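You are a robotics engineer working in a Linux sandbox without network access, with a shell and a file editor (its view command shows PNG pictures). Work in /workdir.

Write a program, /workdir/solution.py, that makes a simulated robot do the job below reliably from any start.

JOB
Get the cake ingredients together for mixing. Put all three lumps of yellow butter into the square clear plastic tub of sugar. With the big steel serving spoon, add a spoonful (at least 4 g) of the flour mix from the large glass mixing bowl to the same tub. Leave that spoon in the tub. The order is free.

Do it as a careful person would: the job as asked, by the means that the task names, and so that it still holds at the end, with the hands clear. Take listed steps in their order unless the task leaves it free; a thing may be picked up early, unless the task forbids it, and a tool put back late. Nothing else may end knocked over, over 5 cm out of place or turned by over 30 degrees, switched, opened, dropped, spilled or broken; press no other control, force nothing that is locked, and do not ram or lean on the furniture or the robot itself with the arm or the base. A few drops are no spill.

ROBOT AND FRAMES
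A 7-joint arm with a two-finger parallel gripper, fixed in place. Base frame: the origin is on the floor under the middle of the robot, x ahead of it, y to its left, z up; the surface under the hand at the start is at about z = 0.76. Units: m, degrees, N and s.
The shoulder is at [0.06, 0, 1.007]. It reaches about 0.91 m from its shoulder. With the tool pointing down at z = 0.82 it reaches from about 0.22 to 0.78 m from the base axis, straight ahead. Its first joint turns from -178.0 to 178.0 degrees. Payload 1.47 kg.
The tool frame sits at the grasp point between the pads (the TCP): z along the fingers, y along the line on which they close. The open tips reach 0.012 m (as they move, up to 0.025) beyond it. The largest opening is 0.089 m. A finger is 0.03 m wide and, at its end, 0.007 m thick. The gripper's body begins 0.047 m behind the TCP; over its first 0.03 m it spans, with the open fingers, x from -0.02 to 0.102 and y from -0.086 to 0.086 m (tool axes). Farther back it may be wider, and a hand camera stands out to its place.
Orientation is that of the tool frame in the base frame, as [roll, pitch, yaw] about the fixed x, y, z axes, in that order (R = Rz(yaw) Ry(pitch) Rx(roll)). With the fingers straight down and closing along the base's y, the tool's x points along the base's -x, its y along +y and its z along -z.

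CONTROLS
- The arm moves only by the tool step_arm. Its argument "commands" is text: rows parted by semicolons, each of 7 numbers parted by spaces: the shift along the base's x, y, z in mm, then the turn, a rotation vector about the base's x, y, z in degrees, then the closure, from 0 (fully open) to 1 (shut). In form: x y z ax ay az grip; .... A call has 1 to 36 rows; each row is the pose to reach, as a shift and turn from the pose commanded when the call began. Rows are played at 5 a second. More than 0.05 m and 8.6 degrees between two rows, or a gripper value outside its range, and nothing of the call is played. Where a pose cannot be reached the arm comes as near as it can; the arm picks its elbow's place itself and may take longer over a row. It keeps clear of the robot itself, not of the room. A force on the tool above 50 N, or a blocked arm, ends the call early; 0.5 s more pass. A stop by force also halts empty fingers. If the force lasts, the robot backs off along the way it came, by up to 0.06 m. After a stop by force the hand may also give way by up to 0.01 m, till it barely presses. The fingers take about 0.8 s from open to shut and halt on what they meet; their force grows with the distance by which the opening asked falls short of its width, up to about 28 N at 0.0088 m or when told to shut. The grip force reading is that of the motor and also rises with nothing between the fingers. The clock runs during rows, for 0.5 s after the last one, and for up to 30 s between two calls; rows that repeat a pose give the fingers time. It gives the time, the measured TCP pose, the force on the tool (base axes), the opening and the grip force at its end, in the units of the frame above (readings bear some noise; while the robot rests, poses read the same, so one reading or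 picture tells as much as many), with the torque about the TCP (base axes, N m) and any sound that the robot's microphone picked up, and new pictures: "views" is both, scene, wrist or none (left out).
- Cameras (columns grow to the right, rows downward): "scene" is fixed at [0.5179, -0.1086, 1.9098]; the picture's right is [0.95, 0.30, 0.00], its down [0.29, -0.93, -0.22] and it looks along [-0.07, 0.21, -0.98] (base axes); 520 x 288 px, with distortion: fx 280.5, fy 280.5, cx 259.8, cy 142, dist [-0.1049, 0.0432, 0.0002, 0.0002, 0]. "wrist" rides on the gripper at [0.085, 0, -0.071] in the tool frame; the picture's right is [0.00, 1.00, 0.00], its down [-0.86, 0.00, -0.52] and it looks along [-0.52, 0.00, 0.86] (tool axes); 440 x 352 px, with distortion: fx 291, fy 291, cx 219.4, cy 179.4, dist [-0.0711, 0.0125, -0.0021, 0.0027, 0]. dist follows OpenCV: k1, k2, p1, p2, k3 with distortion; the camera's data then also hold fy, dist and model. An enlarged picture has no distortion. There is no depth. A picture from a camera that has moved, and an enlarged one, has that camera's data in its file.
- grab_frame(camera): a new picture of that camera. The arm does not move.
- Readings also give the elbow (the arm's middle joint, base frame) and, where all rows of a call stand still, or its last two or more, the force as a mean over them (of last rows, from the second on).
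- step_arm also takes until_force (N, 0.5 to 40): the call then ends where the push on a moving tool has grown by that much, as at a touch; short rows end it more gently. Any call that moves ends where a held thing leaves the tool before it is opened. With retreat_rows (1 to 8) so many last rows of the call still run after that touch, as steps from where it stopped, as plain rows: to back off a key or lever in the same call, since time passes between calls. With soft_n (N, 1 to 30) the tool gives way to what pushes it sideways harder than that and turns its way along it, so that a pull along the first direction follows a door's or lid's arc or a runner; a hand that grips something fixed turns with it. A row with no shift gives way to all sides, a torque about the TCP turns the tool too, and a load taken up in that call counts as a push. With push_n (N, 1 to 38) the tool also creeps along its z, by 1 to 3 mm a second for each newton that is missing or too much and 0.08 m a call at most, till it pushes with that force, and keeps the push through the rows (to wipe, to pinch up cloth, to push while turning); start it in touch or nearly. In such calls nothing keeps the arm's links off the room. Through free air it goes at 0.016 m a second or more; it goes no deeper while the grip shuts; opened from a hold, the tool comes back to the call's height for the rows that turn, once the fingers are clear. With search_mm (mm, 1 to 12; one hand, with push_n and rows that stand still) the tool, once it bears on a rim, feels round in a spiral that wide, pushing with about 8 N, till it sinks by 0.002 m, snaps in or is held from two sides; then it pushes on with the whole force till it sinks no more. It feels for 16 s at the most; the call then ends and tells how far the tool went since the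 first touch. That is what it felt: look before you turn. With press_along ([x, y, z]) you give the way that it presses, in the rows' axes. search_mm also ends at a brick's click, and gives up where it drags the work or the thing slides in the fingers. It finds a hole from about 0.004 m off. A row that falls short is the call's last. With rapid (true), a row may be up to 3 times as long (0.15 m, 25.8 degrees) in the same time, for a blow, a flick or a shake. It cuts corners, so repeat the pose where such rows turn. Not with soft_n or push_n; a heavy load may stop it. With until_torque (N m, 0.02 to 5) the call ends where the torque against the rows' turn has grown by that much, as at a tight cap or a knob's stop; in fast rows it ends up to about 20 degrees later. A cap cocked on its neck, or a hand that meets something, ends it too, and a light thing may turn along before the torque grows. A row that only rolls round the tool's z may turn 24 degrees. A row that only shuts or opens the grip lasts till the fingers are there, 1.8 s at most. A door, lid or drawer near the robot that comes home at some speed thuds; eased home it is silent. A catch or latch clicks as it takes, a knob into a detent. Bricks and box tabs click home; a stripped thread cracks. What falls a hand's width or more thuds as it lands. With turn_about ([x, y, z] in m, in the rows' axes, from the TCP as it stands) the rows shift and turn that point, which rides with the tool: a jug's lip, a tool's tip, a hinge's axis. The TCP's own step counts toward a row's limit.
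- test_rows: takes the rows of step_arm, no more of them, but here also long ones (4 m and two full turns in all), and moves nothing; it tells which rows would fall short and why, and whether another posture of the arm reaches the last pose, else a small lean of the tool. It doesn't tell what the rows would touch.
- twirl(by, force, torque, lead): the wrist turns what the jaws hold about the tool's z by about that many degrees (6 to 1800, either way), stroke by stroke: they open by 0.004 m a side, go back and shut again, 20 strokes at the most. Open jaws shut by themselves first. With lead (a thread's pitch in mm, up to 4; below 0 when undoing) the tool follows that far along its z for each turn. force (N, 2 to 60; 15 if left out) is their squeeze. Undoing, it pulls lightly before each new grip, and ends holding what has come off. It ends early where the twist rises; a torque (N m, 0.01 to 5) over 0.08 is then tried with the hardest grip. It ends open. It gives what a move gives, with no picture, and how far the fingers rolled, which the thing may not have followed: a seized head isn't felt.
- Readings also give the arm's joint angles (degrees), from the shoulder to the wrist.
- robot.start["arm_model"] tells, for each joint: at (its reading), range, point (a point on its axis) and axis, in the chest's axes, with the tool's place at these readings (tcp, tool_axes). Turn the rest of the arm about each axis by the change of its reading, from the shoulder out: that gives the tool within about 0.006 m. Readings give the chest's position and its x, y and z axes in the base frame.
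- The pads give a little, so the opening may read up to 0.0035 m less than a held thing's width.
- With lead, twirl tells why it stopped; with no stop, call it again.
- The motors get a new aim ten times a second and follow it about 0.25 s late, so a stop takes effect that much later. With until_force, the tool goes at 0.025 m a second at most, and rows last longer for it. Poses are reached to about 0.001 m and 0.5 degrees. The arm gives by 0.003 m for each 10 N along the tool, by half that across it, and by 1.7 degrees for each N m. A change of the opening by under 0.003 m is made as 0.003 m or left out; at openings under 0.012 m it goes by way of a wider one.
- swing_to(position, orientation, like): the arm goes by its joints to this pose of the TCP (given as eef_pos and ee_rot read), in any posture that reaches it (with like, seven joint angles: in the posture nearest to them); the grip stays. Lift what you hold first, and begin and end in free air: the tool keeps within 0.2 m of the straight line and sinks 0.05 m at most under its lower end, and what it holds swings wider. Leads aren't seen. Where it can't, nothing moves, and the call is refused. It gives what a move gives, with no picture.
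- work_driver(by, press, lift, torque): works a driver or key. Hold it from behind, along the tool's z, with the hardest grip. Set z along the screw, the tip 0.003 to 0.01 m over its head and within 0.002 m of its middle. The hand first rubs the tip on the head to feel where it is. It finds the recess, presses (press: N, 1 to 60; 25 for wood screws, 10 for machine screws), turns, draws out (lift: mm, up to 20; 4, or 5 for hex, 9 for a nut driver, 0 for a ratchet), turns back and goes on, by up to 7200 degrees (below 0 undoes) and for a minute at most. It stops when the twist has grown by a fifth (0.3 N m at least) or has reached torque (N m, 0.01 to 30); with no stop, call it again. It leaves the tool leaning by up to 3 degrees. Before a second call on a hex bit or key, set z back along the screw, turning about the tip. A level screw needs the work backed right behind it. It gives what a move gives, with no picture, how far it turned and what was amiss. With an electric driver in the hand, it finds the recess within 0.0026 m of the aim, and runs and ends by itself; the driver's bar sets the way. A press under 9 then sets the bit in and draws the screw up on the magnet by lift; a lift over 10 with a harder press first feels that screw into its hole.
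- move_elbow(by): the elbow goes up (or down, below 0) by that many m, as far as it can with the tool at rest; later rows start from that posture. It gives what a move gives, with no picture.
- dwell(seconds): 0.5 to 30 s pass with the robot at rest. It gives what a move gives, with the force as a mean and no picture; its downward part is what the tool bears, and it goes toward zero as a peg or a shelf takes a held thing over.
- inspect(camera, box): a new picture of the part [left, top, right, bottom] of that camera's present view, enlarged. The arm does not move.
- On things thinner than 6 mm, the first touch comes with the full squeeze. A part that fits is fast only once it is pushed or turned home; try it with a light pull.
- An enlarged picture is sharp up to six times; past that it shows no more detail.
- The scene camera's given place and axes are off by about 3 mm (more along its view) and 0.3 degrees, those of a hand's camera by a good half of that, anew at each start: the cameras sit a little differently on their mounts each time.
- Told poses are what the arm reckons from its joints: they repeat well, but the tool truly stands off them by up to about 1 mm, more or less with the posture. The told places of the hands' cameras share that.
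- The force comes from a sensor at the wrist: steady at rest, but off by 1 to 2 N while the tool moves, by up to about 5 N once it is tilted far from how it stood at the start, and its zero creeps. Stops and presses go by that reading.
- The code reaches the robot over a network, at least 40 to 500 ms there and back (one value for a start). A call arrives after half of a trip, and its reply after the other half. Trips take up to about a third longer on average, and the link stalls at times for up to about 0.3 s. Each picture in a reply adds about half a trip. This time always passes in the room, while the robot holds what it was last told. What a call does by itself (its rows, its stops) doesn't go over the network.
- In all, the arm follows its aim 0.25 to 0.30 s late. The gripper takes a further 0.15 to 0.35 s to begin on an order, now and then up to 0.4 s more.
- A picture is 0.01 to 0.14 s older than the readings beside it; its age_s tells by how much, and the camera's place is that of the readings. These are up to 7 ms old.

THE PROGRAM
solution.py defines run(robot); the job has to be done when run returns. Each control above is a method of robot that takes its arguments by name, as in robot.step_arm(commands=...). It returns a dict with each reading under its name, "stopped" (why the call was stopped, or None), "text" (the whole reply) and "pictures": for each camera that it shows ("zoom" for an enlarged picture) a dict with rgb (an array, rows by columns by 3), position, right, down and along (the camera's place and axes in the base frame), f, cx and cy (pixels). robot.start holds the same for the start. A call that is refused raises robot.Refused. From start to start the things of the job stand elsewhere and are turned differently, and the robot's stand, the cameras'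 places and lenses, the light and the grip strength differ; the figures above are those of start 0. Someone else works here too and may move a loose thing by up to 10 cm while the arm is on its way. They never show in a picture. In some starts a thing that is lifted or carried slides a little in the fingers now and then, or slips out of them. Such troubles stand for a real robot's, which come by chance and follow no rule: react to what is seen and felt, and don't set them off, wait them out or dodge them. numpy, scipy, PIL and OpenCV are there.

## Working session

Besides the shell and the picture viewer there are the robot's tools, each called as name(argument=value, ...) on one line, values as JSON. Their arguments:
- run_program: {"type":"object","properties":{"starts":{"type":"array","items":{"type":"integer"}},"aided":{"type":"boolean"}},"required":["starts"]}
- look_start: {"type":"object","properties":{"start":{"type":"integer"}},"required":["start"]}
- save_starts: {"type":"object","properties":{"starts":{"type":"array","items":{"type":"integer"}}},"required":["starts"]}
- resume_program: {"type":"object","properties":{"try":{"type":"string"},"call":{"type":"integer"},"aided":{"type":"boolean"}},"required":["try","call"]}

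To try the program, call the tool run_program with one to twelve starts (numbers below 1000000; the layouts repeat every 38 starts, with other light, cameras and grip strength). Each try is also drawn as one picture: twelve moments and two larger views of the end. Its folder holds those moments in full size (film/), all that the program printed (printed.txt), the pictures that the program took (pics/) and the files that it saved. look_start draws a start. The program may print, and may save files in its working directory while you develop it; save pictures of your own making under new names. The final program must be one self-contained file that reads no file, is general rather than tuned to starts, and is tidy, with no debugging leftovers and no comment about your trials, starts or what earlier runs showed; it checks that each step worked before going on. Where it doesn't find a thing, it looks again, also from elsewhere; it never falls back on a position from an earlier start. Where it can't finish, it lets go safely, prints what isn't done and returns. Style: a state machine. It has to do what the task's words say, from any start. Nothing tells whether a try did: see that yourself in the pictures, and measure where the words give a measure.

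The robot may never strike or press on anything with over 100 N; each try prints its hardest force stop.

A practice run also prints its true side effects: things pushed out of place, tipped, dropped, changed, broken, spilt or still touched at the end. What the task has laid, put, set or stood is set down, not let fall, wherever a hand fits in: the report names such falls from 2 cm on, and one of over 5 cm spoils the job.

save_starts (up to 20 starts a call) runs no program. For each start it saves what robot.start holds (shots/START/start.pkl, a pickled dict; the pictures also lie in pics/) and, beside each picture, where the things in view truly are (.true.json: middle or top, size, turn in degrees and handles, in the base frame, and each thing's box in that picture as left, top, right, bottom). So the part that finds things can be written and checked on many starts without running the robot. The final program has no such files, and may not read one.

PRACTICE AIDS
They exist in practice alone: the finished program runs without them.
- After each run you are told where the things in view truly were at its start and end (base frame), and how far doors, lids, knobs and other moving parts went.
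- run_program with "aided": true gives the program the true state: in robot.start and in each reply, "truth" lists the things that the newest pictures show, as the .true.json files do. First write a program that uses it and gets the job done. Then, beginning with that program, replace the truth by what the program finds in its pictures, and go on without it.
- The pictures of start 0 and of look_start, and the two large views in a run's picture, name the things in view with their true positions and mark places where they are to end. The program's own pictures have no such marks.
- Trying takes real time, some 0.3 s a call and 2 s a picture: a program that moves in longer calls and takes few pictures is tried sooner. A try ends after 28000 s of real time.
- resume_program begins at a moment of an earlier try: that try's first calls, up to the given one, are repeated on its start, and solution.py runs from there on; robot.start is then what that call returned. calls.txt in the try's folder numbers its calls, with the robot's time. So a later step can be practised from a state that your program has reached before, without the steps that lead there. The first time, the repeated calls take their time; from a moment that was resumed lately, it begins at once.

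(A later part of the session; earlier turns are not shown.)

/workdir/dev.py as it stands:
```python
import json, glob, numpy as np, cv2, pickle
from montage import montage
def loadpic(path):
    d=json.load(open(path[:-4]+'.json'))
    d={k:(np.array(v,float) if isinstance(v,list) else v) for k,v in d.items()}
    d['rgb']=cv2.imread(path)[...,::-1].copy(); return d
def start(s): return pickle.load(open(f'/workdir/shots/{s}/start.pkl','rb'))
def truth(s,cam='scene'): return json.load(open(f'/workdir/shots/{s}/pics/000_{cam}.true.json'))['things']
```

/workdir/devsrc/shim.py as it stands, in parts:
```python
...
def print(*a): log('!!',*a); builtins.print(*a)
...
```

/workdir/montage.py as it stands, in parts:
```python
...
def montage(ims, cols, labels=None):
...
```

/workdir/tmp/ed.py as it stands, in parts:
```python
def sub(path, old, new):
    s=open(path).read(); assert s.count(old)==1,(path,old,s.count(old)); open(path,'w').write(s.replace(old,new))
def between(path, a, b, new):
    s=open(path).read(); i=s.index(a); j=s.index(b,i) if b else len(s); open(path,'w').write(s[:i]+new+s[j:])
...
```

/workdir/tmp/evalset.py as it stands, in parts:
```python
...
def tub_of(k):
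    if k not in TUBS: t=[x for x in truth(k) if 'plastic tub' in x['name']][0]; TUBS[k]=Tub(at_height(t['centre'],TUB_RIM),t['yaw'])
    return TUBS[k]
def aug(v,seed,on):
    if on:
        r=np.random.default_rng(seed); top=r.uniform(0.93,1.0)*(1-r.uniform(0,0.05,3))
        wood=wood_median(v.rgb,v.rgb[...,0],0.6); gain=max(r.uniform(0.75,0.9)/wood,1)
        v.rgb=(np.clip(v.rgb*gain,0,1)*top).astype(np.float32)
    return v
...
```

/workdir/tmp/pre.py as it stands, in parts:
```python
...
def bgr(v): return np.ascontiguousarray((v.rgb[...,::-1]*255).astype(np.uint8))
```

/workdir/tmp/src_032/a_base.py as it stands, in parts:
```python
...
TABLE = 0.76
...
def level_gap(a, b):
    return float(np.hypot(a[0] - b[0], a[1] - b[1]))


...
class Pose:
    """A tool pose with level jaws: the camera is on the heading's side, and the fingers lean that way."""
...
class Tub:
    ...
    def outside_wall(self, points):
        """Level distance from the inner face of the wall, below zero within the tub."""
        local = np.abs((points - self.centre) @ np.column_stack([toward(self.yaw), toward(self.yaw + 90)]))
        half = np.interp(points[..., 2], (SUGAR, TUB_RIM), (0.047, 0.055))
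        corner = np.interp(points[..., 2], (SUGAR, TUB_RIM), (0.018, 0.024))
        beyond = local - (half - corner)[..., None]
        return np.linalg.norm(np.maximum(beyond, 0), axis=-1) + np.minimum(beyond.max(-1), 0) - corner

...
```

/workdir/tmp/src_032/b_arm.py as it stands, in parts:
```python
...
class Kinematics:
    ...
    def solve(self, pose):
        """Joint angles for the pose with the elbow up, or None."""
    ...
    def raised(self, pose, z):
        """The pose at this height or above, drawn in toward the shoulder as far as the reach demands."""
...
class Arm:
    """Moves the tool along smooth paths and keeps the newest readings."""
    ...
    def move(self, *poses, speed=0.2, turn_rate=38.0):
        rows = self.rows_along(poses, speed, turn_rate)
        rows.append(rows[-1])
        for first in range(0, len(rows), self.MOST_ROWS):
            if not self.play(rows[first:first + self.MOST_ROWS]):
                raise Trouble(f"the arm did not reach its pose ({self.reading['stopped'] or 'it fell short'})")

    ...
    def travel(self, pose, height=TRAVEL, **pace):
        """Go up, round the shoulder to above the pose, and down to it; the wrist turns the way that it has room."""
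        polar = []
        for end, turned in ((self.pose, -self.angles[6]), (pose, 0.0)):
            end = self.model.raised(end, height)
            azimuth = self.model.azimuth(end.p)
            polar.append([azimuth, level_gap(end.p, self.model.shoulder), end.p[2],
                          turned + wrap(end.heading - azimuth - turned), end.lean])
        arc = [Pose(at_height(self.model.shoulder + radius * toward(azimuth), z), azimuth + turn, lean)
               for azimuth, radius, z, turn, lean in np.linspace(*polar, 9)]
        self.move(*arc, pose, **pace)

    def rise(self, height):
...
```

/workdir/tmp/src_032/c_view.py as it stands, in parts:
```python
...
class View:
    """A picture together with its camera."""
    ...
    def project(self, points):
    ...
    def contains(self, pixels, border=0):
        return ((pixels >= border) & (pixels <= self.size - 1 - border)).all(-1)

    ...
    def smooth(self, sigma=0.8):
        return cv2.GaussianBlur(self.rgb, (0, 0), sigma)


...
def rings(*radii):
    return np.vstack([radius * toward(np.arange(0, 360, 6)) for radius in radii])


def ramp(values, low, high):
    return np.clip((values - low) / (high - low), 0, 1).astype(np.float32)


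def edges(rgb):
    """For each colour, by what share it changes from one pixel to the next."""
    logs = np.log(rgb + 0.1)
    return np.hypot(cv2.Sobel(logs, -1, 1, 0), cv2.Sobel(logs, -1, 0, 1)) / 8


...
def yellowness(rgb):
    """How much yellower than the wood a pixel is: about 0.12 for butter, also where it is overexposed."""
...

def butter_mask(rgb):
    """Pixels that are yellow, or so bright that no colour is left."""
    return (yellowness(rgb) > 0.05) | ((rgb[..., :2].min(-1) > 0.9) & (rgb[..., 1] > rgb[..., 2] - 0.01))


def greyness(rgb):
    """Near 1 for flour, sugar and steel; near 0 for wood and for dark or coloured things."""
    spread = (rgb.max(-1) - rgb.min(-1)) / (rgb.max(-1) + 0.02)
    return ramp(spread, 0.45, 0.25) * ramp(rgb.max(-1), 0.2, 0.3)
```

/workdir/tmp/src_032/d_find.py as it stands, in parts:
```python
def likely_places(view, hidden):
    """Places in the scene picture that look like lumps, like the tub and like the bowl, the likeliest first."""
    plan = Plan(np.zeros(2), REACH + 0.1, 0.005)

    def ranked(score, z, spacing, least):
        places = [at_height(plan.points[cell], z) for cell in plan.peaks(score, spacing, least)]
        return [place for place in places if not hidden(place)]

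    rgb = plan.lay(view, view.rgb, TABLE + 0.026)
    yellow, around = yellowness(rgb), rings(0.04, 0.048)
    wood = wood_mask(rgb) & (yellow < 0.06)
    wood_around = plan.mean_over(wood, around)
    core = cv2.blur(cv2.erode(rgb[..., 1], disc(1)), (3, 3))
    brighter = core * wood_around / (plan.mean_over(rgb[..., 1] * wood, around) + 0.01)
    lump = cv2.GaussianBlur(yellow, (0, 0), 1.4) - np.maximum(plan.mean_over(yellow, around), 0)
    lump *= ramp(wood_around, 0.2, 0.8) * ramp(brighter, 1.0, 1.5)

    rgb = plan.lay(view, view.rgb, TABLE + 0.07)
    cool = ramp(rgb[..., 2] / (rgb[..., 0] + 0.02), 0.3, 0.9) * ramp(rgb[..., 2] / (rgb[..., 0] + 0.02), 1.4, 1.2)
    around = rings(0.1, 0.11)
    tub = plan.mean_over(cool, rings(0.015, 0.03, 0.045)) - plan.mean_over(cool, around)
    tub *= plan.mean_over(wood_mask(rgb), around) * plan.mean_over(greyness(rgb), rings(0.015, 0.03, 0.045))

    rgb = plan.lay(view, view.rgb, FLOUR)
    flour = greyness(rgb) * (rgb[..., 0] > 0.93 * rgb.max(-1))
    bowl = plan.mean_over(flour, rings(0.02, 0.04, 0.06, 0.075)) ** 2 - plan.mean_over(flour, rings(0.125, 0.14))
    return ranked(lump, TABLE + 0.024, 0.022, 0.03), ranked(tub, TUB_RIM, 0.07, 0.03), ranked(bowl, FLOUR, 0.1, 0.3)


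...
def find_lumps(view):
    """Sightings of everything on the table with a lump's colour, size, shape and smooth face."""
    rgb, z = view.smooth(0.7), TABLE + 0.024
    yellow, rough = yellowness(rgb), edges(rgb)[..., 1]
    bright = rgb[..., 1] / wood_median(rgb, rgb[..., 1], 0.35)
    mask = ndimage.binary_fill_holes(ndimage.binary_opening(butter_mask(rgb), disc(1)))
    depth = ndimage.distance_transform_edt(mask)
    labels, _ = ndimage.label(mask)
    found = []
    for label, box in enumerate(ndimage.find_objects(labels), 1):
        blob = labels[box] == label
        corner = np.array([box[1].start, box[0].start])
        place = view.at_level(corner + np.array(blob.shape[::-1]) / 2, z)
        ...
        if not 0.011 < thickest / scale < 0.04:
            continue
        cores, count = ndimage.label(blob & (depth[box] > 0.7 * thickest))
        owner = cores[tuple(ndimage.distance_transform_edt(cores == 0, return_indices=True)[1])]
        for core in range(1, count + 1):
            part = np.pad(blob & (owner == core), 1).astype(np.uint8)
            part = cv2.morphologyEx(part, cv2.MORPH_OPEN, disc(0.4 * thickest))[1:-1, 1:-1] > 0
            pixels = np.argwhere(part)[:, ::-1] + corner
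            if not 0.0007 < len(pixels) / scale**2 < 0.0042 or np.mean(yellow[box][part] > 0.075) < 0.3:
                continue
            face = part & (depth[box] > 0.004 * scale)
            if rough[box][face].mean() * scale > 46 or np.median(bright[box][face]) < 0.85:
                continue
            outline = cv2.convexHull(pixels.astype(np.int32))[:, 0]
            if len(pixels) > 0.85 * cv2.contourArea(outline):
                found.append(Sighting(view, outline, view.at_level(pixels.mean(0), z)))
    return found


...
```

```bash
cd /workdir && cat devsrc/shim.py; echo ------; cat tmp/ed.py; echo ------; cat tmp/pre.py; echo ------; cat tmp/mkset.py; echo ------; cat tmp/evalset.py; echo ------; cat tmp/lumppics.py; echo -----; cat tmp/endpics.py; cat build.sh
```

```text
# ---- practice shim
import builtins, traceback, time as _time, functools
_log=open('log.txt','w')
def log(*a): builtins.print(*a,file=_log,flush=True)
def print(*a): log('!!',*a); builtins.print(*a)
np.set_printoptions(precision=3,suppress=True,linewidth=200)
class Spy:
    def __init__(s,robot): s.r=robot; s.n=0; s.start=robot.start; s.Refused=robot.Refused; s.truth=robot.start.get('truth')
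    def __getattr__(s,name):
        def call(**kw):
            s.n+=1; r=getattr(s.r,name)(**kw)
            if 'eef_pos' in r and name!='grab_frame':
                ask=f" ask {(1-float(kw['commands'].split()[-1]))*OPENING:.4f}" if 'commands' in kw else ''
                log(f"  {s.n} {name} t{r['time']} p{r['eef_pos']} rot{r['ee_rot']} F{r.get('mean force',r['ft_force']) if name=='dwell' else r['ft_force']}{' M%s'%r['moment'] if name=='dwell' else ''} gap {r['finger_gap']} sq {r['grasp_force']}{ask} q{np.round(r['joint angles']).astype(int).tolist()}",(r['stopped'] or '').split(';')[0])
            else: log(f"  {s.n} {name} {kw.get('camera','')}")
            for line in r['text'].split('\n'):
                if any(w in line for w in ('sound','short','thud','heard')): log('     >>',line)
            if r.get('truth') and r.get('pictures'):
                s.truth=r['truth']
                log('     T',' | '.join(f"{t['name'].split()[-1]} {t['centre']} y{t.get('yaw')} t{t.get('tilt')}" for t in r['truth'] if any(w in t['name'] for w in ('butter piece','plastic tub','serving spoon'))))
                sp=[t for t in r['truth'] if 'serving spoon' in t['name']]; job=s.job
                if sp and job.hold is not None:
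                    ps=job.arm.pose; t=sp[0]
                    log('     H',(1000*ps.to_tool(np.array(t['centre']))).round(1),'pitch %.0f'%(t['tilt']-ps.lean),'yaw %.0f'%wrap(t['yaw']+180-ps.heading),'tilt',t['tilt'],'| believed',(1000*ps.to_tool(job.hold.spoon(ps).centre)).round(1),job.hold)
            return r
        return call
def _wrap(name,fn):
    @functools.wraps(fn)
    def state(self):
        log('STATE',name,'cpu %.1f'%_time.process_time())
        nxt=fn(self)
        log('   ->',{'survey':lambda:(self.tub,self.bowl,self.target,len(self.butter)),'size_up_lump':lambda:(self.lump,self.grip),'carry_lump':lambda:self.tub,'carry_spoon':lambda:(self.tub,self.hold),'scoop':lambda:self.hold,'level_spoon':lambda:self.hold,'size_up_spoon':lambda:(self.bowl,self.spoon),'grip_spoon':lambda:self.hold,'pour':lambda:self.flour_in}.get(name,lambda:'')())
        return nxt
    return state
for _n in 'survey search size_up_lump grip_lump carry_lump release_lump size_up_spoon grip_spoon scoop level_spoon carry_spoon pour refill leave_spoon check recover give_up'.split():
    if hasattr(Job,_n): setattr(Job,_n,_wrap(_n,getattr(Job,_n)))
SETUP=lambda job:None
def run(robot):
    try:
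        spy=Spy(robot); spy.job=Job(spy); SETUP(spy.job); spy.job.run()
    except Exception: traceback.print_exc(file=_log); _log.flush(); builtins.print('CRASH')
------
def sub(path, old, new):
    s=open(path).read(); assert s.count(old)==1,(path,old,s.count(old)); open(path,'w').write(s.replace(old,new))
def between(path, a, b, new):
    s=open(path).read(); i=s.index(a); j=s.index(b,i) if b else len(s); open(path,'w').write(s[:i]+new+s[j:])
A,B,C,D,P,J=['/workdir/src/'+n for n in ('a_base.py','b_arm.py','c_view.py','d_find.py','e_plan.py','f_job.py')]
------
import sys; sys.path.insert(0,'/workdir')
from dev import *
import time
exec(''.join(open(f).read() for f in sorted(glob.glob('/workdir/src/[a-e]_*.py'))))
np.set_printoptions(precision=3,suppress=True,linewidth=180)
def view_of(d):
    v=View.__new__(View); v.__dict__.update(d['view']); v.rgb=v.rgb.astype(np.float32)/255; return v
DATA={int(f.split('start')[1].split('/')[0]):pickle.load(open(f,'rb')) for f in sorted(glob.glob('/workdir/runs/0*/data.pkl'))}
DATA={k:d for k,d in DATA.items() if 'tub1' in d}
def tr(d,n): return [t for t in d['truth'] if n in t['name']]
def bgr(v): return np.ascontiguousarray((v.rgb[...,::-1]*255).astype(np.uint8))
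------
exec(open('/workdir/tmp/pre.py').read())
import re
out=[]
for f in sorted(glob.glob('runs/02[4-9]*/log.txt')+glob.glob('runs/03*/log.txt')):
    L=open(f).read().split('\n'); d=f[:-7]
    P={'grab_frame wrist':sorted(glob.glob(d+'pics/*_wrist.png'))[1:],'inspect':sorted(glob.glob(d+'pics/*_zoom.png')),'grab_frame scene':sorted(glob.glob(d+'pics/*_scene.png'))[1:]}
    if any(sum(k in l for l in L)!=len(p) for k,p in P.items()): continue
    I=dict.fromkeys(P,0); st=None; lump=None
    for n,l in enumerate(L):
        if l.startswith('STATE'): st=l.split()[1]
        if '-> (Lump' in l: lump=l.split('-> (')[1].split(', Grip')[0].replace('array','np.array')
        for k in P:
            if k in l:
                pic=P[k][I[k]]; I[k]+=1
                T=L[n+1] if L[n+1].startswith('     T') else ''
                lumps=[np.array(eval(m)) for m in re.findall(r'piece (\[[^\]]*\])',T)]
                out.append(dict(f=pic,kind=k,state=st,lumps=lumps,lump=lump,layout=int(d.split('start')[1][:-1])%38))
pickle.dump(out,open('tmp/set.pkl','wb')); print(len(out))
------
exec(open('/workdir/tmp/pre.py').read())
from multiprocessing import Pool
S=pickle.load(open('tmp/set.pkl','rb'))
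TUBS={}
def tub_of(k):
    if k not in TUBS: t=[x for x in truth(k) if 'plastic tub' in x['name']][0]; TUBS[k]=Tub(at_height(t['centre'],TUB_RIM),t['yaw'])
    return TUBS[k]
def aug(v,seed,on):
    if on:
        r=np.random.default_rng(seed); top=r.uniform(0.93,1.0)*(1-r.uniform(0,0.05,3))
        wood=wood_median(v.rgb,v.rgb[...,0],0.6); gain=max(r.uniform(0.75,0.9)/wood,1)
        v.rgb=(np.clip(v.rgb*gain,0,1)*top).astype(np.float32)
    return v
def one(a):
    i,on=a; o=S[i]; v=aug(View(loadpic(o['f'])),i,on); tub=tub_of(o['layout'])
    table=[l for l in o['lumps'] if l[2]<0.795 and tub.outside_wall(l)>0.01]
    if o['state']=='grip_lump':
        l=eval(o['lump']); there=any(level_gap(l.centre,x)<0.015 for x in table)
        return ('grip',o['f'],there,bool(shows_butter(v,l)))
    if o['kind']=='grab_frame scene':
        pl=[p for p in likely_places(v,lambda p:False)[0] if tub.outside_wall(p)>0.015][:5]
        return ('scene',o['f'],len(table),sum(any(level_gap(p,l)<0.025 for p in pl) for l in table))
    mid=[l for l in table if np.abs(v.project(l)/v.size-0.5).max()<(0.22 if o['kind']!='inspect' else 0.15)]
    F=[s for s in find_lumps(v) if tub.outside_wall(s.centre)>0.03 or any(level_gap(s.centre,l)<0.02 for l in mid)]
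    errs=[min([level_gap(s.lump().centre if o['kind']!='inspect' else s.centre,l) for s in F if level_gap(s.centre,l)<0.03],default=1) for l in mid]
    false=[s.centre for s in F if all(level_gap(s.centre,l)>0.045 for l in o['lumps']) and v.contains(s.outline,3).all()]
    return (o['kind'],o['f'],errs,false)
if __name__=='__main__':
    idx=[i for i,o in enumerate(S) if o['state'] in('size_up_lump','grip_lump','survey','search')]
    idx=[i for i in idx if S[i]['kind']!='grab_frame scene' or i%3==0 or '139' in S[i]['f']]
    for on in (0,1):
        with Pool(2) as p: R=p.map(one,[(i,on) for i in idx],8)
        pickle.dump(list(zip(idx,R)),open(f'tmp/eval{on}.pkl','wb'))
        g=[r for r in R if r[0]=='grip']; print('aug',on,'grip',len(g),'missed',sum(r[2] and not r[3] for r in g),'false',sum(r[3] and not r[2] for r in g))
        g=[r for r in R if r[0]=='scene']; print('  scene',sum(r[2] for r in g),sum(r[3] for r in g))
        for k in ('grab_frame wrist','inspect'):
            e=np.array([x for r in R if r[0]==k for x in r[2]]); print('  ',k,len(e),'missed',(e==1).sum(),'err',np.percentile(e[e<1]*1000,[50,90,99,100]).round(1),'false',sum(len(r[3]) for r in R if r[0]==k))
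------
exec(open('/workdir/tmp/pre.py').read())
import re
ims=[];lab=[]
for run in sys.argv[1:]:
    f='runs/'+run+'/log.txt'; L=open(f).read().split('\n'); pics=sorted(glob.glob(f[:-7]+'pics/*_wrist.png'))[1:]; i=0; st=None; last=[]
    for l in L:
        if l.startswith('STATE'): st=l.split()[1]
        if '-> (Lump' in l:
            lump=eval(l.split('-> (')[1].split(', Grip')[0].replace('array','np.array')); print(run,lump.centre,round(lump.yaw),np.round(lump.half,3),re.findall(r'(?:heading|lean)=np.float64\((-?\d+)',l)[:2])
        if 'grab_frame wrist' in l:
            last.append((pics[i],st)); i+=1
        if l.startswith('!!') and ('not between' in l or 'no lump' in l):
            print('   ',l)
            for p,s in (last[-2:] if 'between' in l else last[-1:]):
                v=View(loadpic(p)); im=bgr(v); m=butter_mask(v.smooth(0.7)); im[m^ndimage.binary_erosion(m)]=(255,0,0)
                for si in find_lumps(v): cv2.polylines(im,[si.outline],True,(0,255,0),1)
                ims.append(im); lab.append(run[-3:]+' '+p[-13:-10]+' '+s)
cv2.imwrite('tmp/m.png',montage(ims,4,lab))
-----
exec(open('/workdir/tmp/pre.py').read())
import os,re
ims=[];lab=[]
for pat in sys.argv[1:]:
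  for d in sorted(glob.glob('/workdir/runs/'+pat)):
    s=int(d.split('start')[1]); t=[x for x in truth(s%38) if 'plastic tub' in x['name']][0]
    v=View(loadpic(sorted(glob.glob(d+'/pics/*_wrist.png'))[-1]))
    q=v.project(at_height(t['centre'],SUGAR+0.04)); h=62
    im=cv2.getRectSubPix(bgr(v),(2*h,2*h),tuple(q.tolist())); ims.append(cv2.resize(im,None,fx=2.5,fy=2.5,interpolation=cv2.INTER_CUBIC)); lab.append(d.split('/')[-1])
cv2.imwrite('tmp/m.png',montage(ims,6,lab))
#!/bin/bash
# build.sh [dev files...]: core pieces, then any dev pieces
cd /workdir
cat src/*.py "$@" | python3 -c "import sys; print(sys.stdin.read().rstrip())" > solution.py
python3 -m py_compile solution.py && wc -l solution.py
```

```bash
cd /workdir && python3 - <<'E'
exec(open('tmp/ed.py').read())
sub('tmp/mkset.py',"""lump=l.split('-> (')[1].split(', Grip')[0].replace('array','np.array')""","""lump=l.split('-> (')[1].split(', Grip')[0].split(', (Pose')[0].split(', Pose')[0].replace('array','np.array')""")
E
python3 tmp/mkset.py; python3 - <<'E'
exec(open('/workdir/tmp/pre.py').read())
S=pickle.load(open('tmp/set.pkl','rb'))
bad=0
for o in S:
    if o['state']=='grip_lump':
        try: eval(o['lump'])
        except Exception as e: bad+=1; print(o['f'],o['lump']) if bad<3 else None
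print(bad)
E
time python3 tmp/evalset.py
```

```text
1939
0
aug 0 grip 181 missed 3 false 0
  scene 174 171
   grab_frame wrist 221 missed 8 err [3.6 6.  9.3 9.3] false 0
   inspect 205 missed 1 err [ 6.6 11.  15.9 16.4] false 0
aug 1 grip 181 missed 7 false 0
  scene 174 82
   grab_frame wrist 221 missed 23 err [3.7 6.  9.4 9.9] false 12
   inspect 205 missed 1 err [ 6.7 11.2 16.  16.3] false 6
real	4m21.516s
user	7m56.702s
sys	0m33.718s
```

```bash
cd /workdir && ls runs | grep 032; python3 tmp/lumppics.py 032_start139 032_start138
```

```text
032_start129
032_start130
032_start131
032_start132
032_start133
032_start134
032_start135
032_start136
032_start137
032_start138
032_start139
032_start140
032_start139 [0.633 0.311 0.781] -42 [0.019 0.018 0.021] ['47', '0']
032_start139 [0.462 0.477 0.783] 71 [0.021 0.018 0.023] ['71', '35']
    !! grip_lump: the lump is not between the fingers
032_start139 [0.353 0.315 0.789] 58 [0.027 0.018 0.029] ['57', '35']
    !! grip_lump: the lump is not between the fingers
    !! size_up_lump: no lump lies where one was expected
032_start139 [0.351 0.317 0.789] 67 [0.027 0.022 0.029] ['67', '0']
    !! grip_lump: the lump is not between the fingers
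032_start139 [0.464 0.476 0.782] 52 [0.021 0.017 0.022] ['52', '0']
    !! size_up_lump: no lump lies where one was expected
    !! size_up_lump: no lump lies where one was expected
032_start138 [0.451 0.141 0.782] 135 [0.017 0.02  0.022] ['405', '15']
    !! grip_lump: the lump is not between the fingers
032_start138 [0.471 0.326 0.789] 177 [0.018 0.027 0.029] ['446', '35']
032_start138 [0.346 0.054 0.783] 146 [0.015 0.022 0.023] ['326', '-30']
    !! size_up_lump: no lump lies where one was expected
032_start138 [0.481 0.094 0.782] 22 [0.021 0.02  0.022] ['21', '45']
```

View /workdir/tmp/m.png

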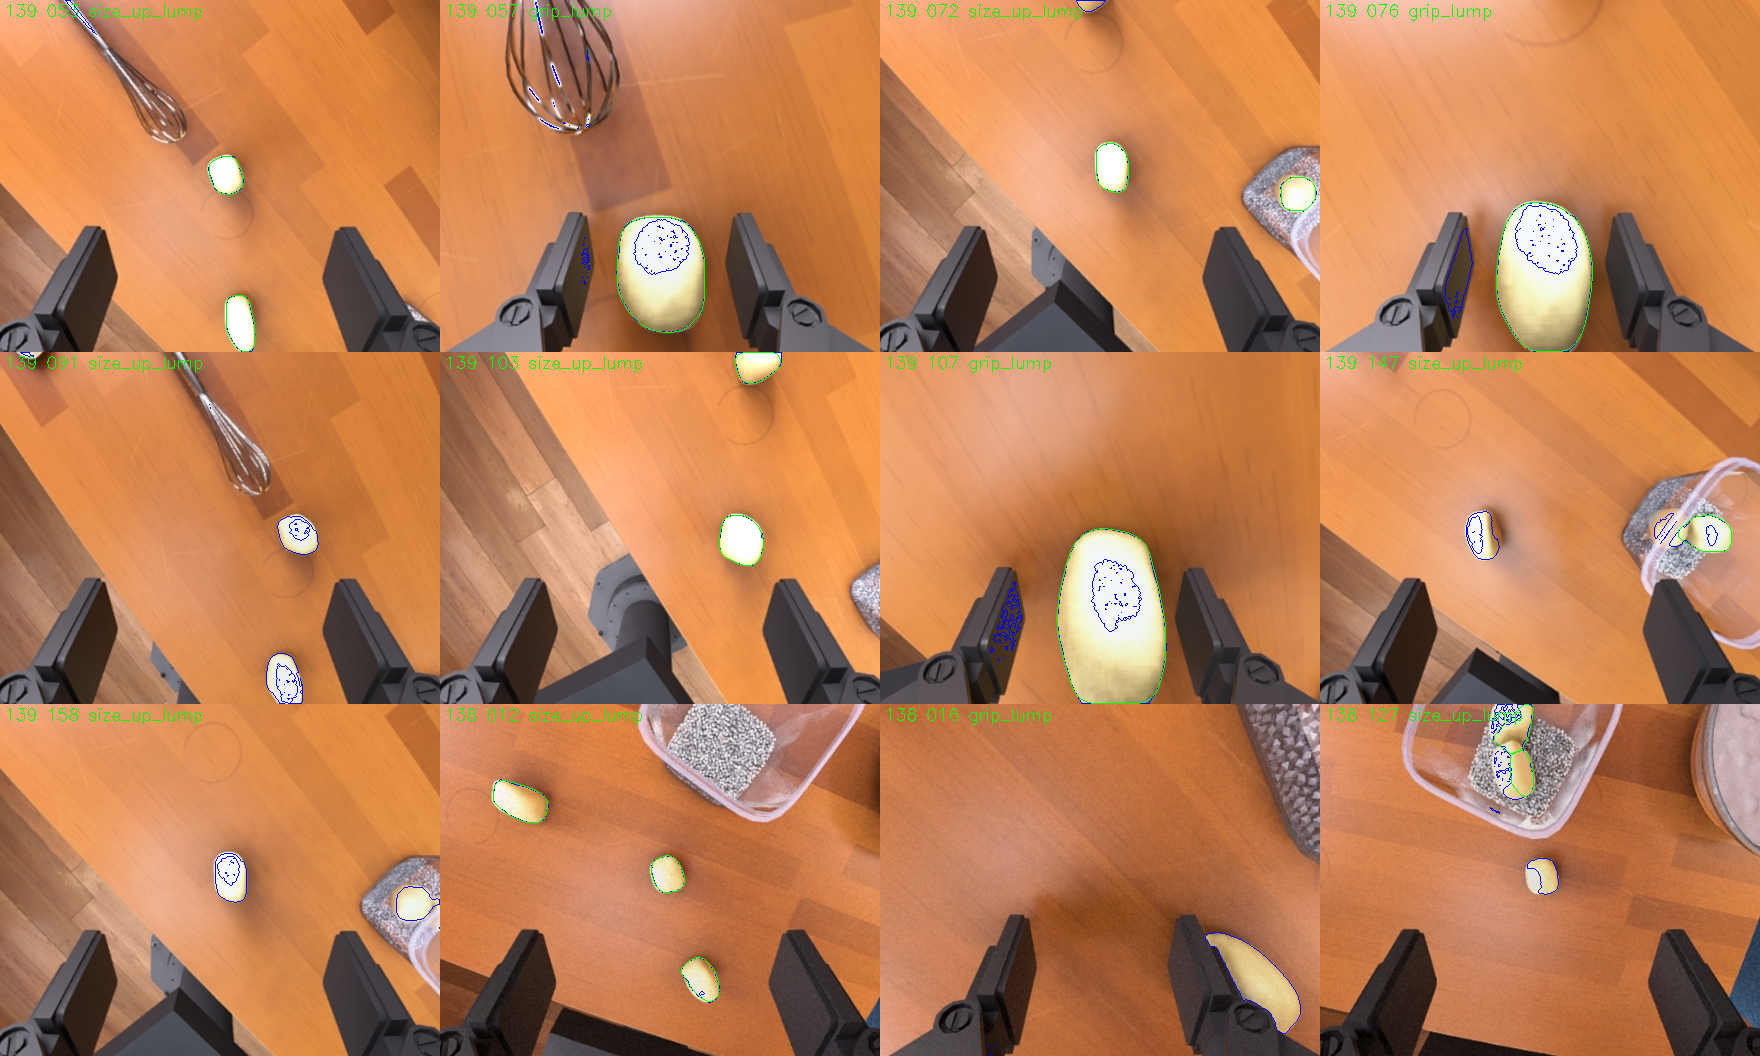

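```bash
cd /workdir && python3 - <<'E'
exec(open('tmp/ed.py').read())
between(C,'def butter_mask(rgb):','def greyness','''def glare(rgb):
    """Near 1 where a pixel is so bright that it has no colour left but the picture's cast."""
    return ramp(rgb.min(-1), 0.66, 0.82)


def butter_mask(rgb):
    return (yellowness(rgb) > 0.05) | (glare(rgb) > 0.5)


''')
sub(D,"""    yellow, around = yellowness(rgb), rings(0.04, 0.048)
""","""    yellow, around = np.maximum(yellowness(rgb), 0.08 * glare(rgb)), rings(0.04, 0.048)
""") if 'def likely_places' in open(D).read() else sub(C,"""    yellow, around = yellowness(rgb), rings(0.04, 0.048)
""","""    yellow, around = np.maximum(yellowness(rgb), 0.08 * glare(rgb)), rings(0.04, 0.048)
""")
sub(D,"""    yellow, rough = yellowness(rgb), edges(rgb)[..., 1]
""","""    yellow, coloured, rough = yellowness(rgb) > 0.075, glare(rgb) < 1, edges(rgb)[..., 1]
""")
sub(D,"""            if not 0.0007 < len(pixels) / scale**2 < 0.0042 or np.mean(yellow[box][part] > 0.075) < 0.3:
                continue
""","""            if not 0.0007 < len(pixels) / scale**2 < 0.0042:
                continue
            if yellow[box][part].sum() < 0.3 * max(coloured[box][part].sum(), 0.3 * len(pixels)):
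                continue
""")
E
cp tmp/eval0.pkl tmp/eval0_old.pkl; cp tmp/eval1.pkl tmp/eval1_old.pkl
time python3 tmp/evalset.py
```

```text
aug 0 grip 181 missed 0 false 0
  scene 174 171
   grab_frame wrist 221 missed 0 err [3.7 6.  9.3 9.3] false 0
   inspect 205 missed 1 err [ 6.5 11.  15.9 16.4] false 0
aug 1 grip 181 missed 0 false 0
  scene 174 95
   grab_frame wrist 221 missed 0 err [3.7 6.1 9.4 9.5] false 12
   inspect 205 missed 0 err [ 6.5 10.9 15.  16.3] false 4
real	4m1.979s
user	7m23.223s
sys	0m29.988s
```

```bash
cd /workdir && cat > tmp/evalview.py <<'E'
exec(open('/workdir/tmp/evalset.py').read().split("if __name__")[0])
R=pickle.load(open('tmp/eval1.pkl','rb'))
ims=[];lab=[]
for i,r in R:
    if r[0] in('grab_frame wrist','inspect') and r[3]:
        v=aug(View(loadpic(r[1])),i,1); im=bgr(v)
        for s in find_lumps(v): cv2.polylines(im,[s.outline],True,(0,255,0) if not any(level_gap(s.centre,f)<0.001 for f in r[3]) else (255,0,0),2)
        ims.append(cv2.resize(im,(330,264))); lab.append(r[1][5:17]+r[1][-14:-4])
cv2.imwrite('tmp/m.png',montage(ims[:18],6,lab[:18]))
ims=[];lab=[]
for i,r in R:
    if r[0]=='scene' and r[3]<r[2] and len(ims)<6 and i%2:
        v=aug(View(loadpic(r[1])),i,1); im=bgr(v)
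        for p in likely_places(v,lambda p:False)[0][:5]: cv2.circle(im,tuple(v.project(p).astype(int).tolist()),9,(255,0,0),1)
        ims.append(im); lab.append(r[1][5:17]+' %d/%d'%(r[3],r[2]))
cv2.imwrite('tmp/m2.png',montage(ims,3,lab))
E
python3 tmp/evalview.py
```

```text
(no output)
```

View /workdir/tmp/m.png

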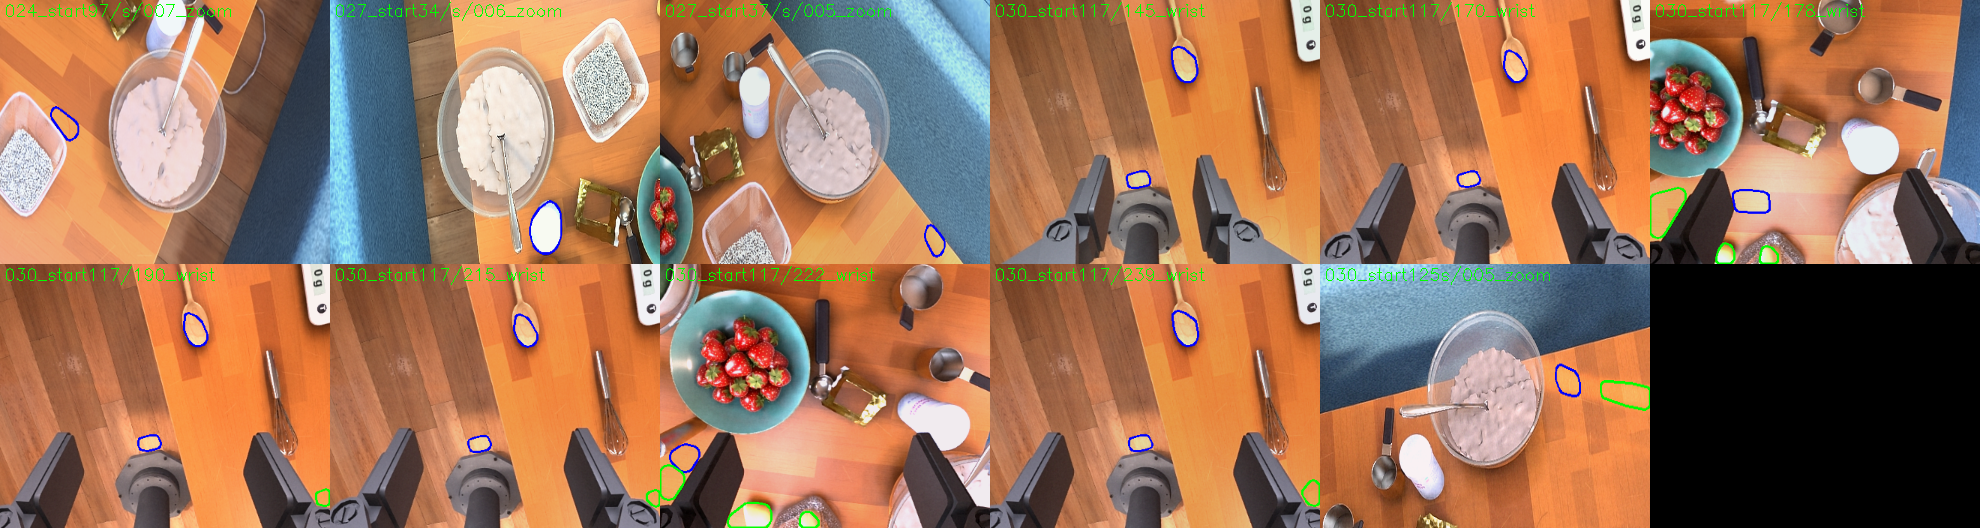

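View /workdir/tmp/m2.png

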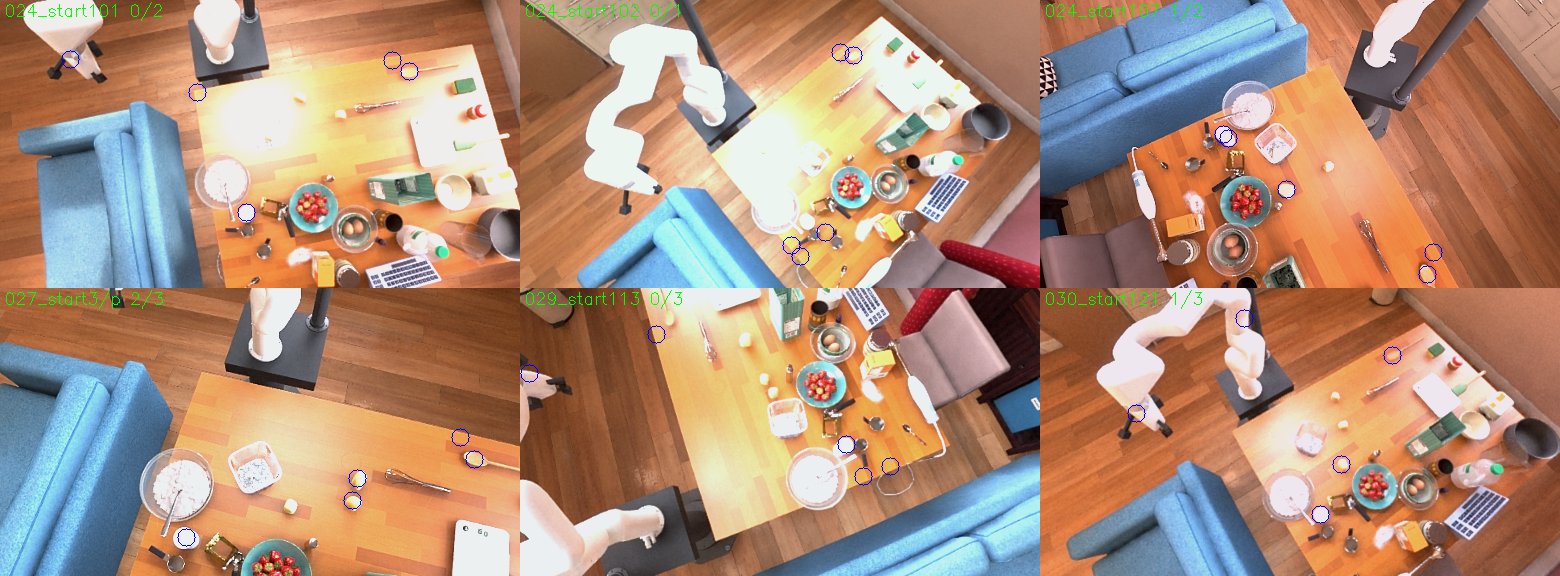

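```bash
cd /workdir && cat > tmp/ystat.py <<'E'
exec(open('/workdir/tmp/evalset.py').read().split("if __name__")[0])
def st(a):
    i,on=a; o=S[i]; v=aug(View(loadpic(o['f'])),i,on); out=[]
    rgb=v.smooth(0.7); y=(yellowness(rgb)>0.075); gb=rgb[...,1]-rgb[...,2]
    tub=tub_of(o['layout'])
    for s in find_lumps.__wrapped__(v) if hasattr(find_lumps,'__wrapped__') else find_lumps(v):
        if tub.outside_wall(s.centre)<0.03 or not v.contains(s.outline,3).all(): continue
        m=np.zeros(y.shape,np.uint8); cv2.fillConvexPoly(m,s.outline,1); m=m>0
        true=any(level_gap(s.centre,l)<0.045 for l in o['lumps'])
        out.append((on,true,o['f'],(y&(gb>0.08))[m].mean(),(y&(gb>0.12))[m].mean(),(glare(rgb)<1)[m].mean()))
    return out
if __name__=='__main__':
    idx=[i for i,o in enumerate(S) if o['state'] in('size_up_lump','survey','search') and o['kind']!='grab_frame scene']
    with Pool(2) as p: R=sum(p.map(st,[(i,on) for on in (0,1) for i in idx],8),[])
    for on in (0,1):
        a=np.array([r[3:] for r in R if r[0]==on and r[1]]); print(on,len(a),np.percentile(a,[0,1,5,50],axis=0).T)
    for r in R:
        if not r[1]: print(r[0],r[2],np.round(r[3:],2))
E
time python3 tmp/ystat.py
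```

```text
0 739 [[0.196 0.284 0.516 0.876]
 [0.181 0.261 0.46  0.857]
 [0.221 0.376 0.562 0.943]]
1 742 [[0.179 0.248 0.391 0.729]
 [0.179 0.245 0.388 0.718]
 [0.291 0.376 0.508 0.836]]
1 runs/024_start97/pics/007_zoom.png [0.47 0.47 1.  ]
1 runs/027_start34/pics/006_zoom.png [0.   0.   0.08]
1 runs/027_start37/pics/005_zoom.png [0.75 0.75 1.  ]
1 runs/030_start117/pics/145_wrist.png [0.69 0.69 1.  ]
1 runs/030_start117/pics/145_wrist.png [0.85 0.85 1.  ]
1 runs/030_start117/pics/170_wrist.png [0.36 0.36 1.  ]
1 runs/030_start117/pics/170_wrist.png [0.65 0.65 1.  ]
1 runs/030_start117/pics/178_wrist.png [0.41 0.41 1.  ]
1 runs/030_start117/pics/190_wrist.png [0.41 0.41 1.  ]
1 runs/030_start117/pics/190_wrist.png [0.74 0.74 1.  ]
1 runs/030_start117/pics/215_wrist.png [0.45 0.45 1.  ]
1 runs/030_start117/pics/215_wrist.png [0.77 0.77 1.  ]
1 runs/030_start117/pics/222_wrist.png [0.34 0.34 1.  ]
1 runs/030_start117/pics/239_wrist.png [0.64 0.64 1.  ]
1 runs/030_start117/pics/239_wrist.png [0.84 0.84 1.  ]
1 runs/030_start125/pics/005_zoom.png [0.68 0.68 1.  ]
real	2m22.950s
user	4m20.880s
sys	0m19.035s
```

```bash
cd /workdir && python3 - <<'E'
exec(open('tmp/ed.py').read())
sub(D,"""    yellow, coloured, rough = yellowness(rgb) > 0.075, glare(rgb) < 1, edges(rgb)[..., 1]
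""","""    coloured, rough = glare(rgb) < 1, edges(rgb)[..., 1]
    yellow = coloured & (yellowness(rgb) > 0.075)
""")
sub(B,"""        self.move(*arc, pose, **pace)
""","""        self.move(*(self.model.raised(one, TABLE) for one in arc), pose, **pace)
""")
E
grep -n "short\|STATE\|!!" runs/032_start134/log.txt | head -20; grep -n -B6 -A3 "stretched" runs/032_start134/log.txt | cut -c1-330 | head -40; time python3 tmp/evalset.py
```

```text
1:STATE survey cpu 1.1
14:STATE size_up_lump cpu 4.4
20:STATE grip_lump cpu 8.2
54:STATE carry_lump cpu 8.3
59:STATE release_lump cpu 10.5
67:STATE survey cpu 11.2
77:STATE size_up_lump cpu 13.3
83:STATE grip_lump cpu 17.9
107:STATE carry_lump cpu 18.1
112:STATE release_lump cpu 20.5
120:STATE survey cpu 21.2
130:STATE size_up_lump cpu 23.3
136:STATE grip_lump cpu 27.2
138:     >> out of reach, approached as far as the arm can: row 7 (row 7: the arm is stretched; short by 0.002 m and 7.0 degrees)
139:!! grip_lump: the arm did not reach its pose (it fell short)
140:STATE recover cpu 27.3
144:STATE survey cpu 27.4
154:STATE size_up_lump cpu 29.5
160:STATE grip_lump cpu 32.7
195:STATE carry_lump cpu 32.9
132-  91 swing_to t194.3 p[0.6546, 0.4077, 1.0103] rot[-179.9, -19.9, 34.6] F[0.4, -0.2, 0.1] gap 0.0884 sq 0.1 q[34, 36, 1, 66, 0, 58, 0] 
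133-  92 grab_frame wrist
134-     T piece [0.484, 0.165, 0.799] y61.0 t63 | tub [0.478, 0.186, 0.831] y-76.0 t0 | piece [0.481, 0.212, 0.797] y-117.0 t55 | piece [0.65, 0.421, 0.782] y-106.0 t0 | spoon [0.702, -0.01, 0.833] y-173.0 t33
135-   -> (Lump(centre=array([0.651, 0.424, 0.783]), yaw=np.float64(151.04871641297413), half=(np.float64(0.018375195484013698), np.float64(0.02162496261593747), np.float64(0.023354959625212467))), Grip(pose=Pose(p=array([0.651, 0.424, 0.793]), heading=np.float64(151.04871641297413), lean=np.float64(-15.0)), entry=Pose(p=array([
136-STATE grip_lump cpu 27.2
137-  93 step_arm t200.5 p[0.6459, 0.4073, 1.0031] rot[179.7, -8.9, 71.2] F[0.2, -0.2, 0.1] gap 0.0677 sq 0.1 ask 0.0672 q[31, 59, 8, 23, -2, 91, -36] 
138:     >> out of reach, approached as far as the arm can: row 7 (row 7: the arm is stretched; short by 0.002 m and 7.0 degrees)
139-!! grip_lump: the arm did not reach its pose (it fell short)
140-STATE recover cpu 27.3
141-  94 dwell t202.2 p[0.6453, 0.4074, 1.0035] rot[179.7, -9.0, 71.1] F[0.22, -0.35, 0.25] M[0.07, 0.02, 0.02] gap 0.0677 sq 0.1 q[31, 59, 8, 23, -2, 91, -36] 
aug 0 grip 181 missed 0 false 0
  scene 174 171
   grab_frame wrist 221 missed 0 err [3.7 6.  9.3 9.3] false 0
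   inspect 205 missed 1 err [ 6.5 11.  15.9 16.4] false 0
aug 1 grip 181 missed 0 false 0
  scene 174 95
   grab_frame wrist 221 missed 0 err [3.7 6.1 9.4 9.5] false 12
   inspect 205 missed 0 err [ 6.5 10.9 15.  16.3] false 3
real	4m55.601s
user	8m47.216s
sys	0m35.650s
```

```bash
cd /workdir && cat > tmp/t_arc.py <<'E'
exec(open('/workdir/tmp/pre.py').read())
st=pickle.load(open('shots/20/start.pkl','rb'))
class R: start=st
arm=Arm(R()); 
arm.aim=(np.array([0.6546,0.4077,1.0103]),Rotation.from_euler('xyz',[-179.9,-19.9,34.6],degrees=True).as_matrix())
arm.reading=dict(st); arm.reading['joint angles']=[34,36,1,66,0,58,0]
print(arm.pose, arm.model.shoulder)
def move(*poses,**k):
    for p in poses:
        s=arm.model.solve(p); print(p.p,round(p.heading),round(p.lean),None if s is None else s.round())
arm.move=move
t=time.time(); arm.travel(Pose(np.array([0.651,0.424,0.848]),151.0,-15.0)); print(time.time()-t)
E
python3 tmp/t_arc.py; ./build.sh devsrc/shim.py
```

```text
Pose(p=array([0.655, 0.408, 1.01 ]), heading=34.634037985578914, lean=19.900052624262607) [0.06  0.    1.007]
[0.655 0.408 1.01 ] 35 20 [34. 36.  0. 67.  0. 57. -0.]
[0.651 0.408 1.008] 49 16 [ 33.  41.   0.  57.   4.  67. -17.]
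[0.648 0.407 1.005] 64 11 [ 33.  49.   0.  42.   6.  80. -31.]
[0.632 0.399 1.003] 78 7 [ 33.  51.   0.  38.   5.  87. -45.]
[0.616 0.39  1.   ] 93 2 [ 34.  49.   0.  39.   2.  90. -58.]
[0.6   0.381 0.998] 107 -2 [ 36.  44.  -0.  48.  -2.  88. -71.]
[0.609 0.39  0.995] 122 -6 [ 38.  50.  -0.  39.  -6.  92. -85.]
[0.618 0.398 0.993] 136 -11 [ 39.  51.  -0.  39. -10.  89. -97.]
[0.627 0.407 0.99 ] 151 -15 [  41.   46.   -1.   48.  -14.   80. -109.]
[0.651 0.424 0.848] 151 -15 [  40.   58.   -1.   50.  -15.   66. -106.]
0.3948330879211426
1567 solution.py
```

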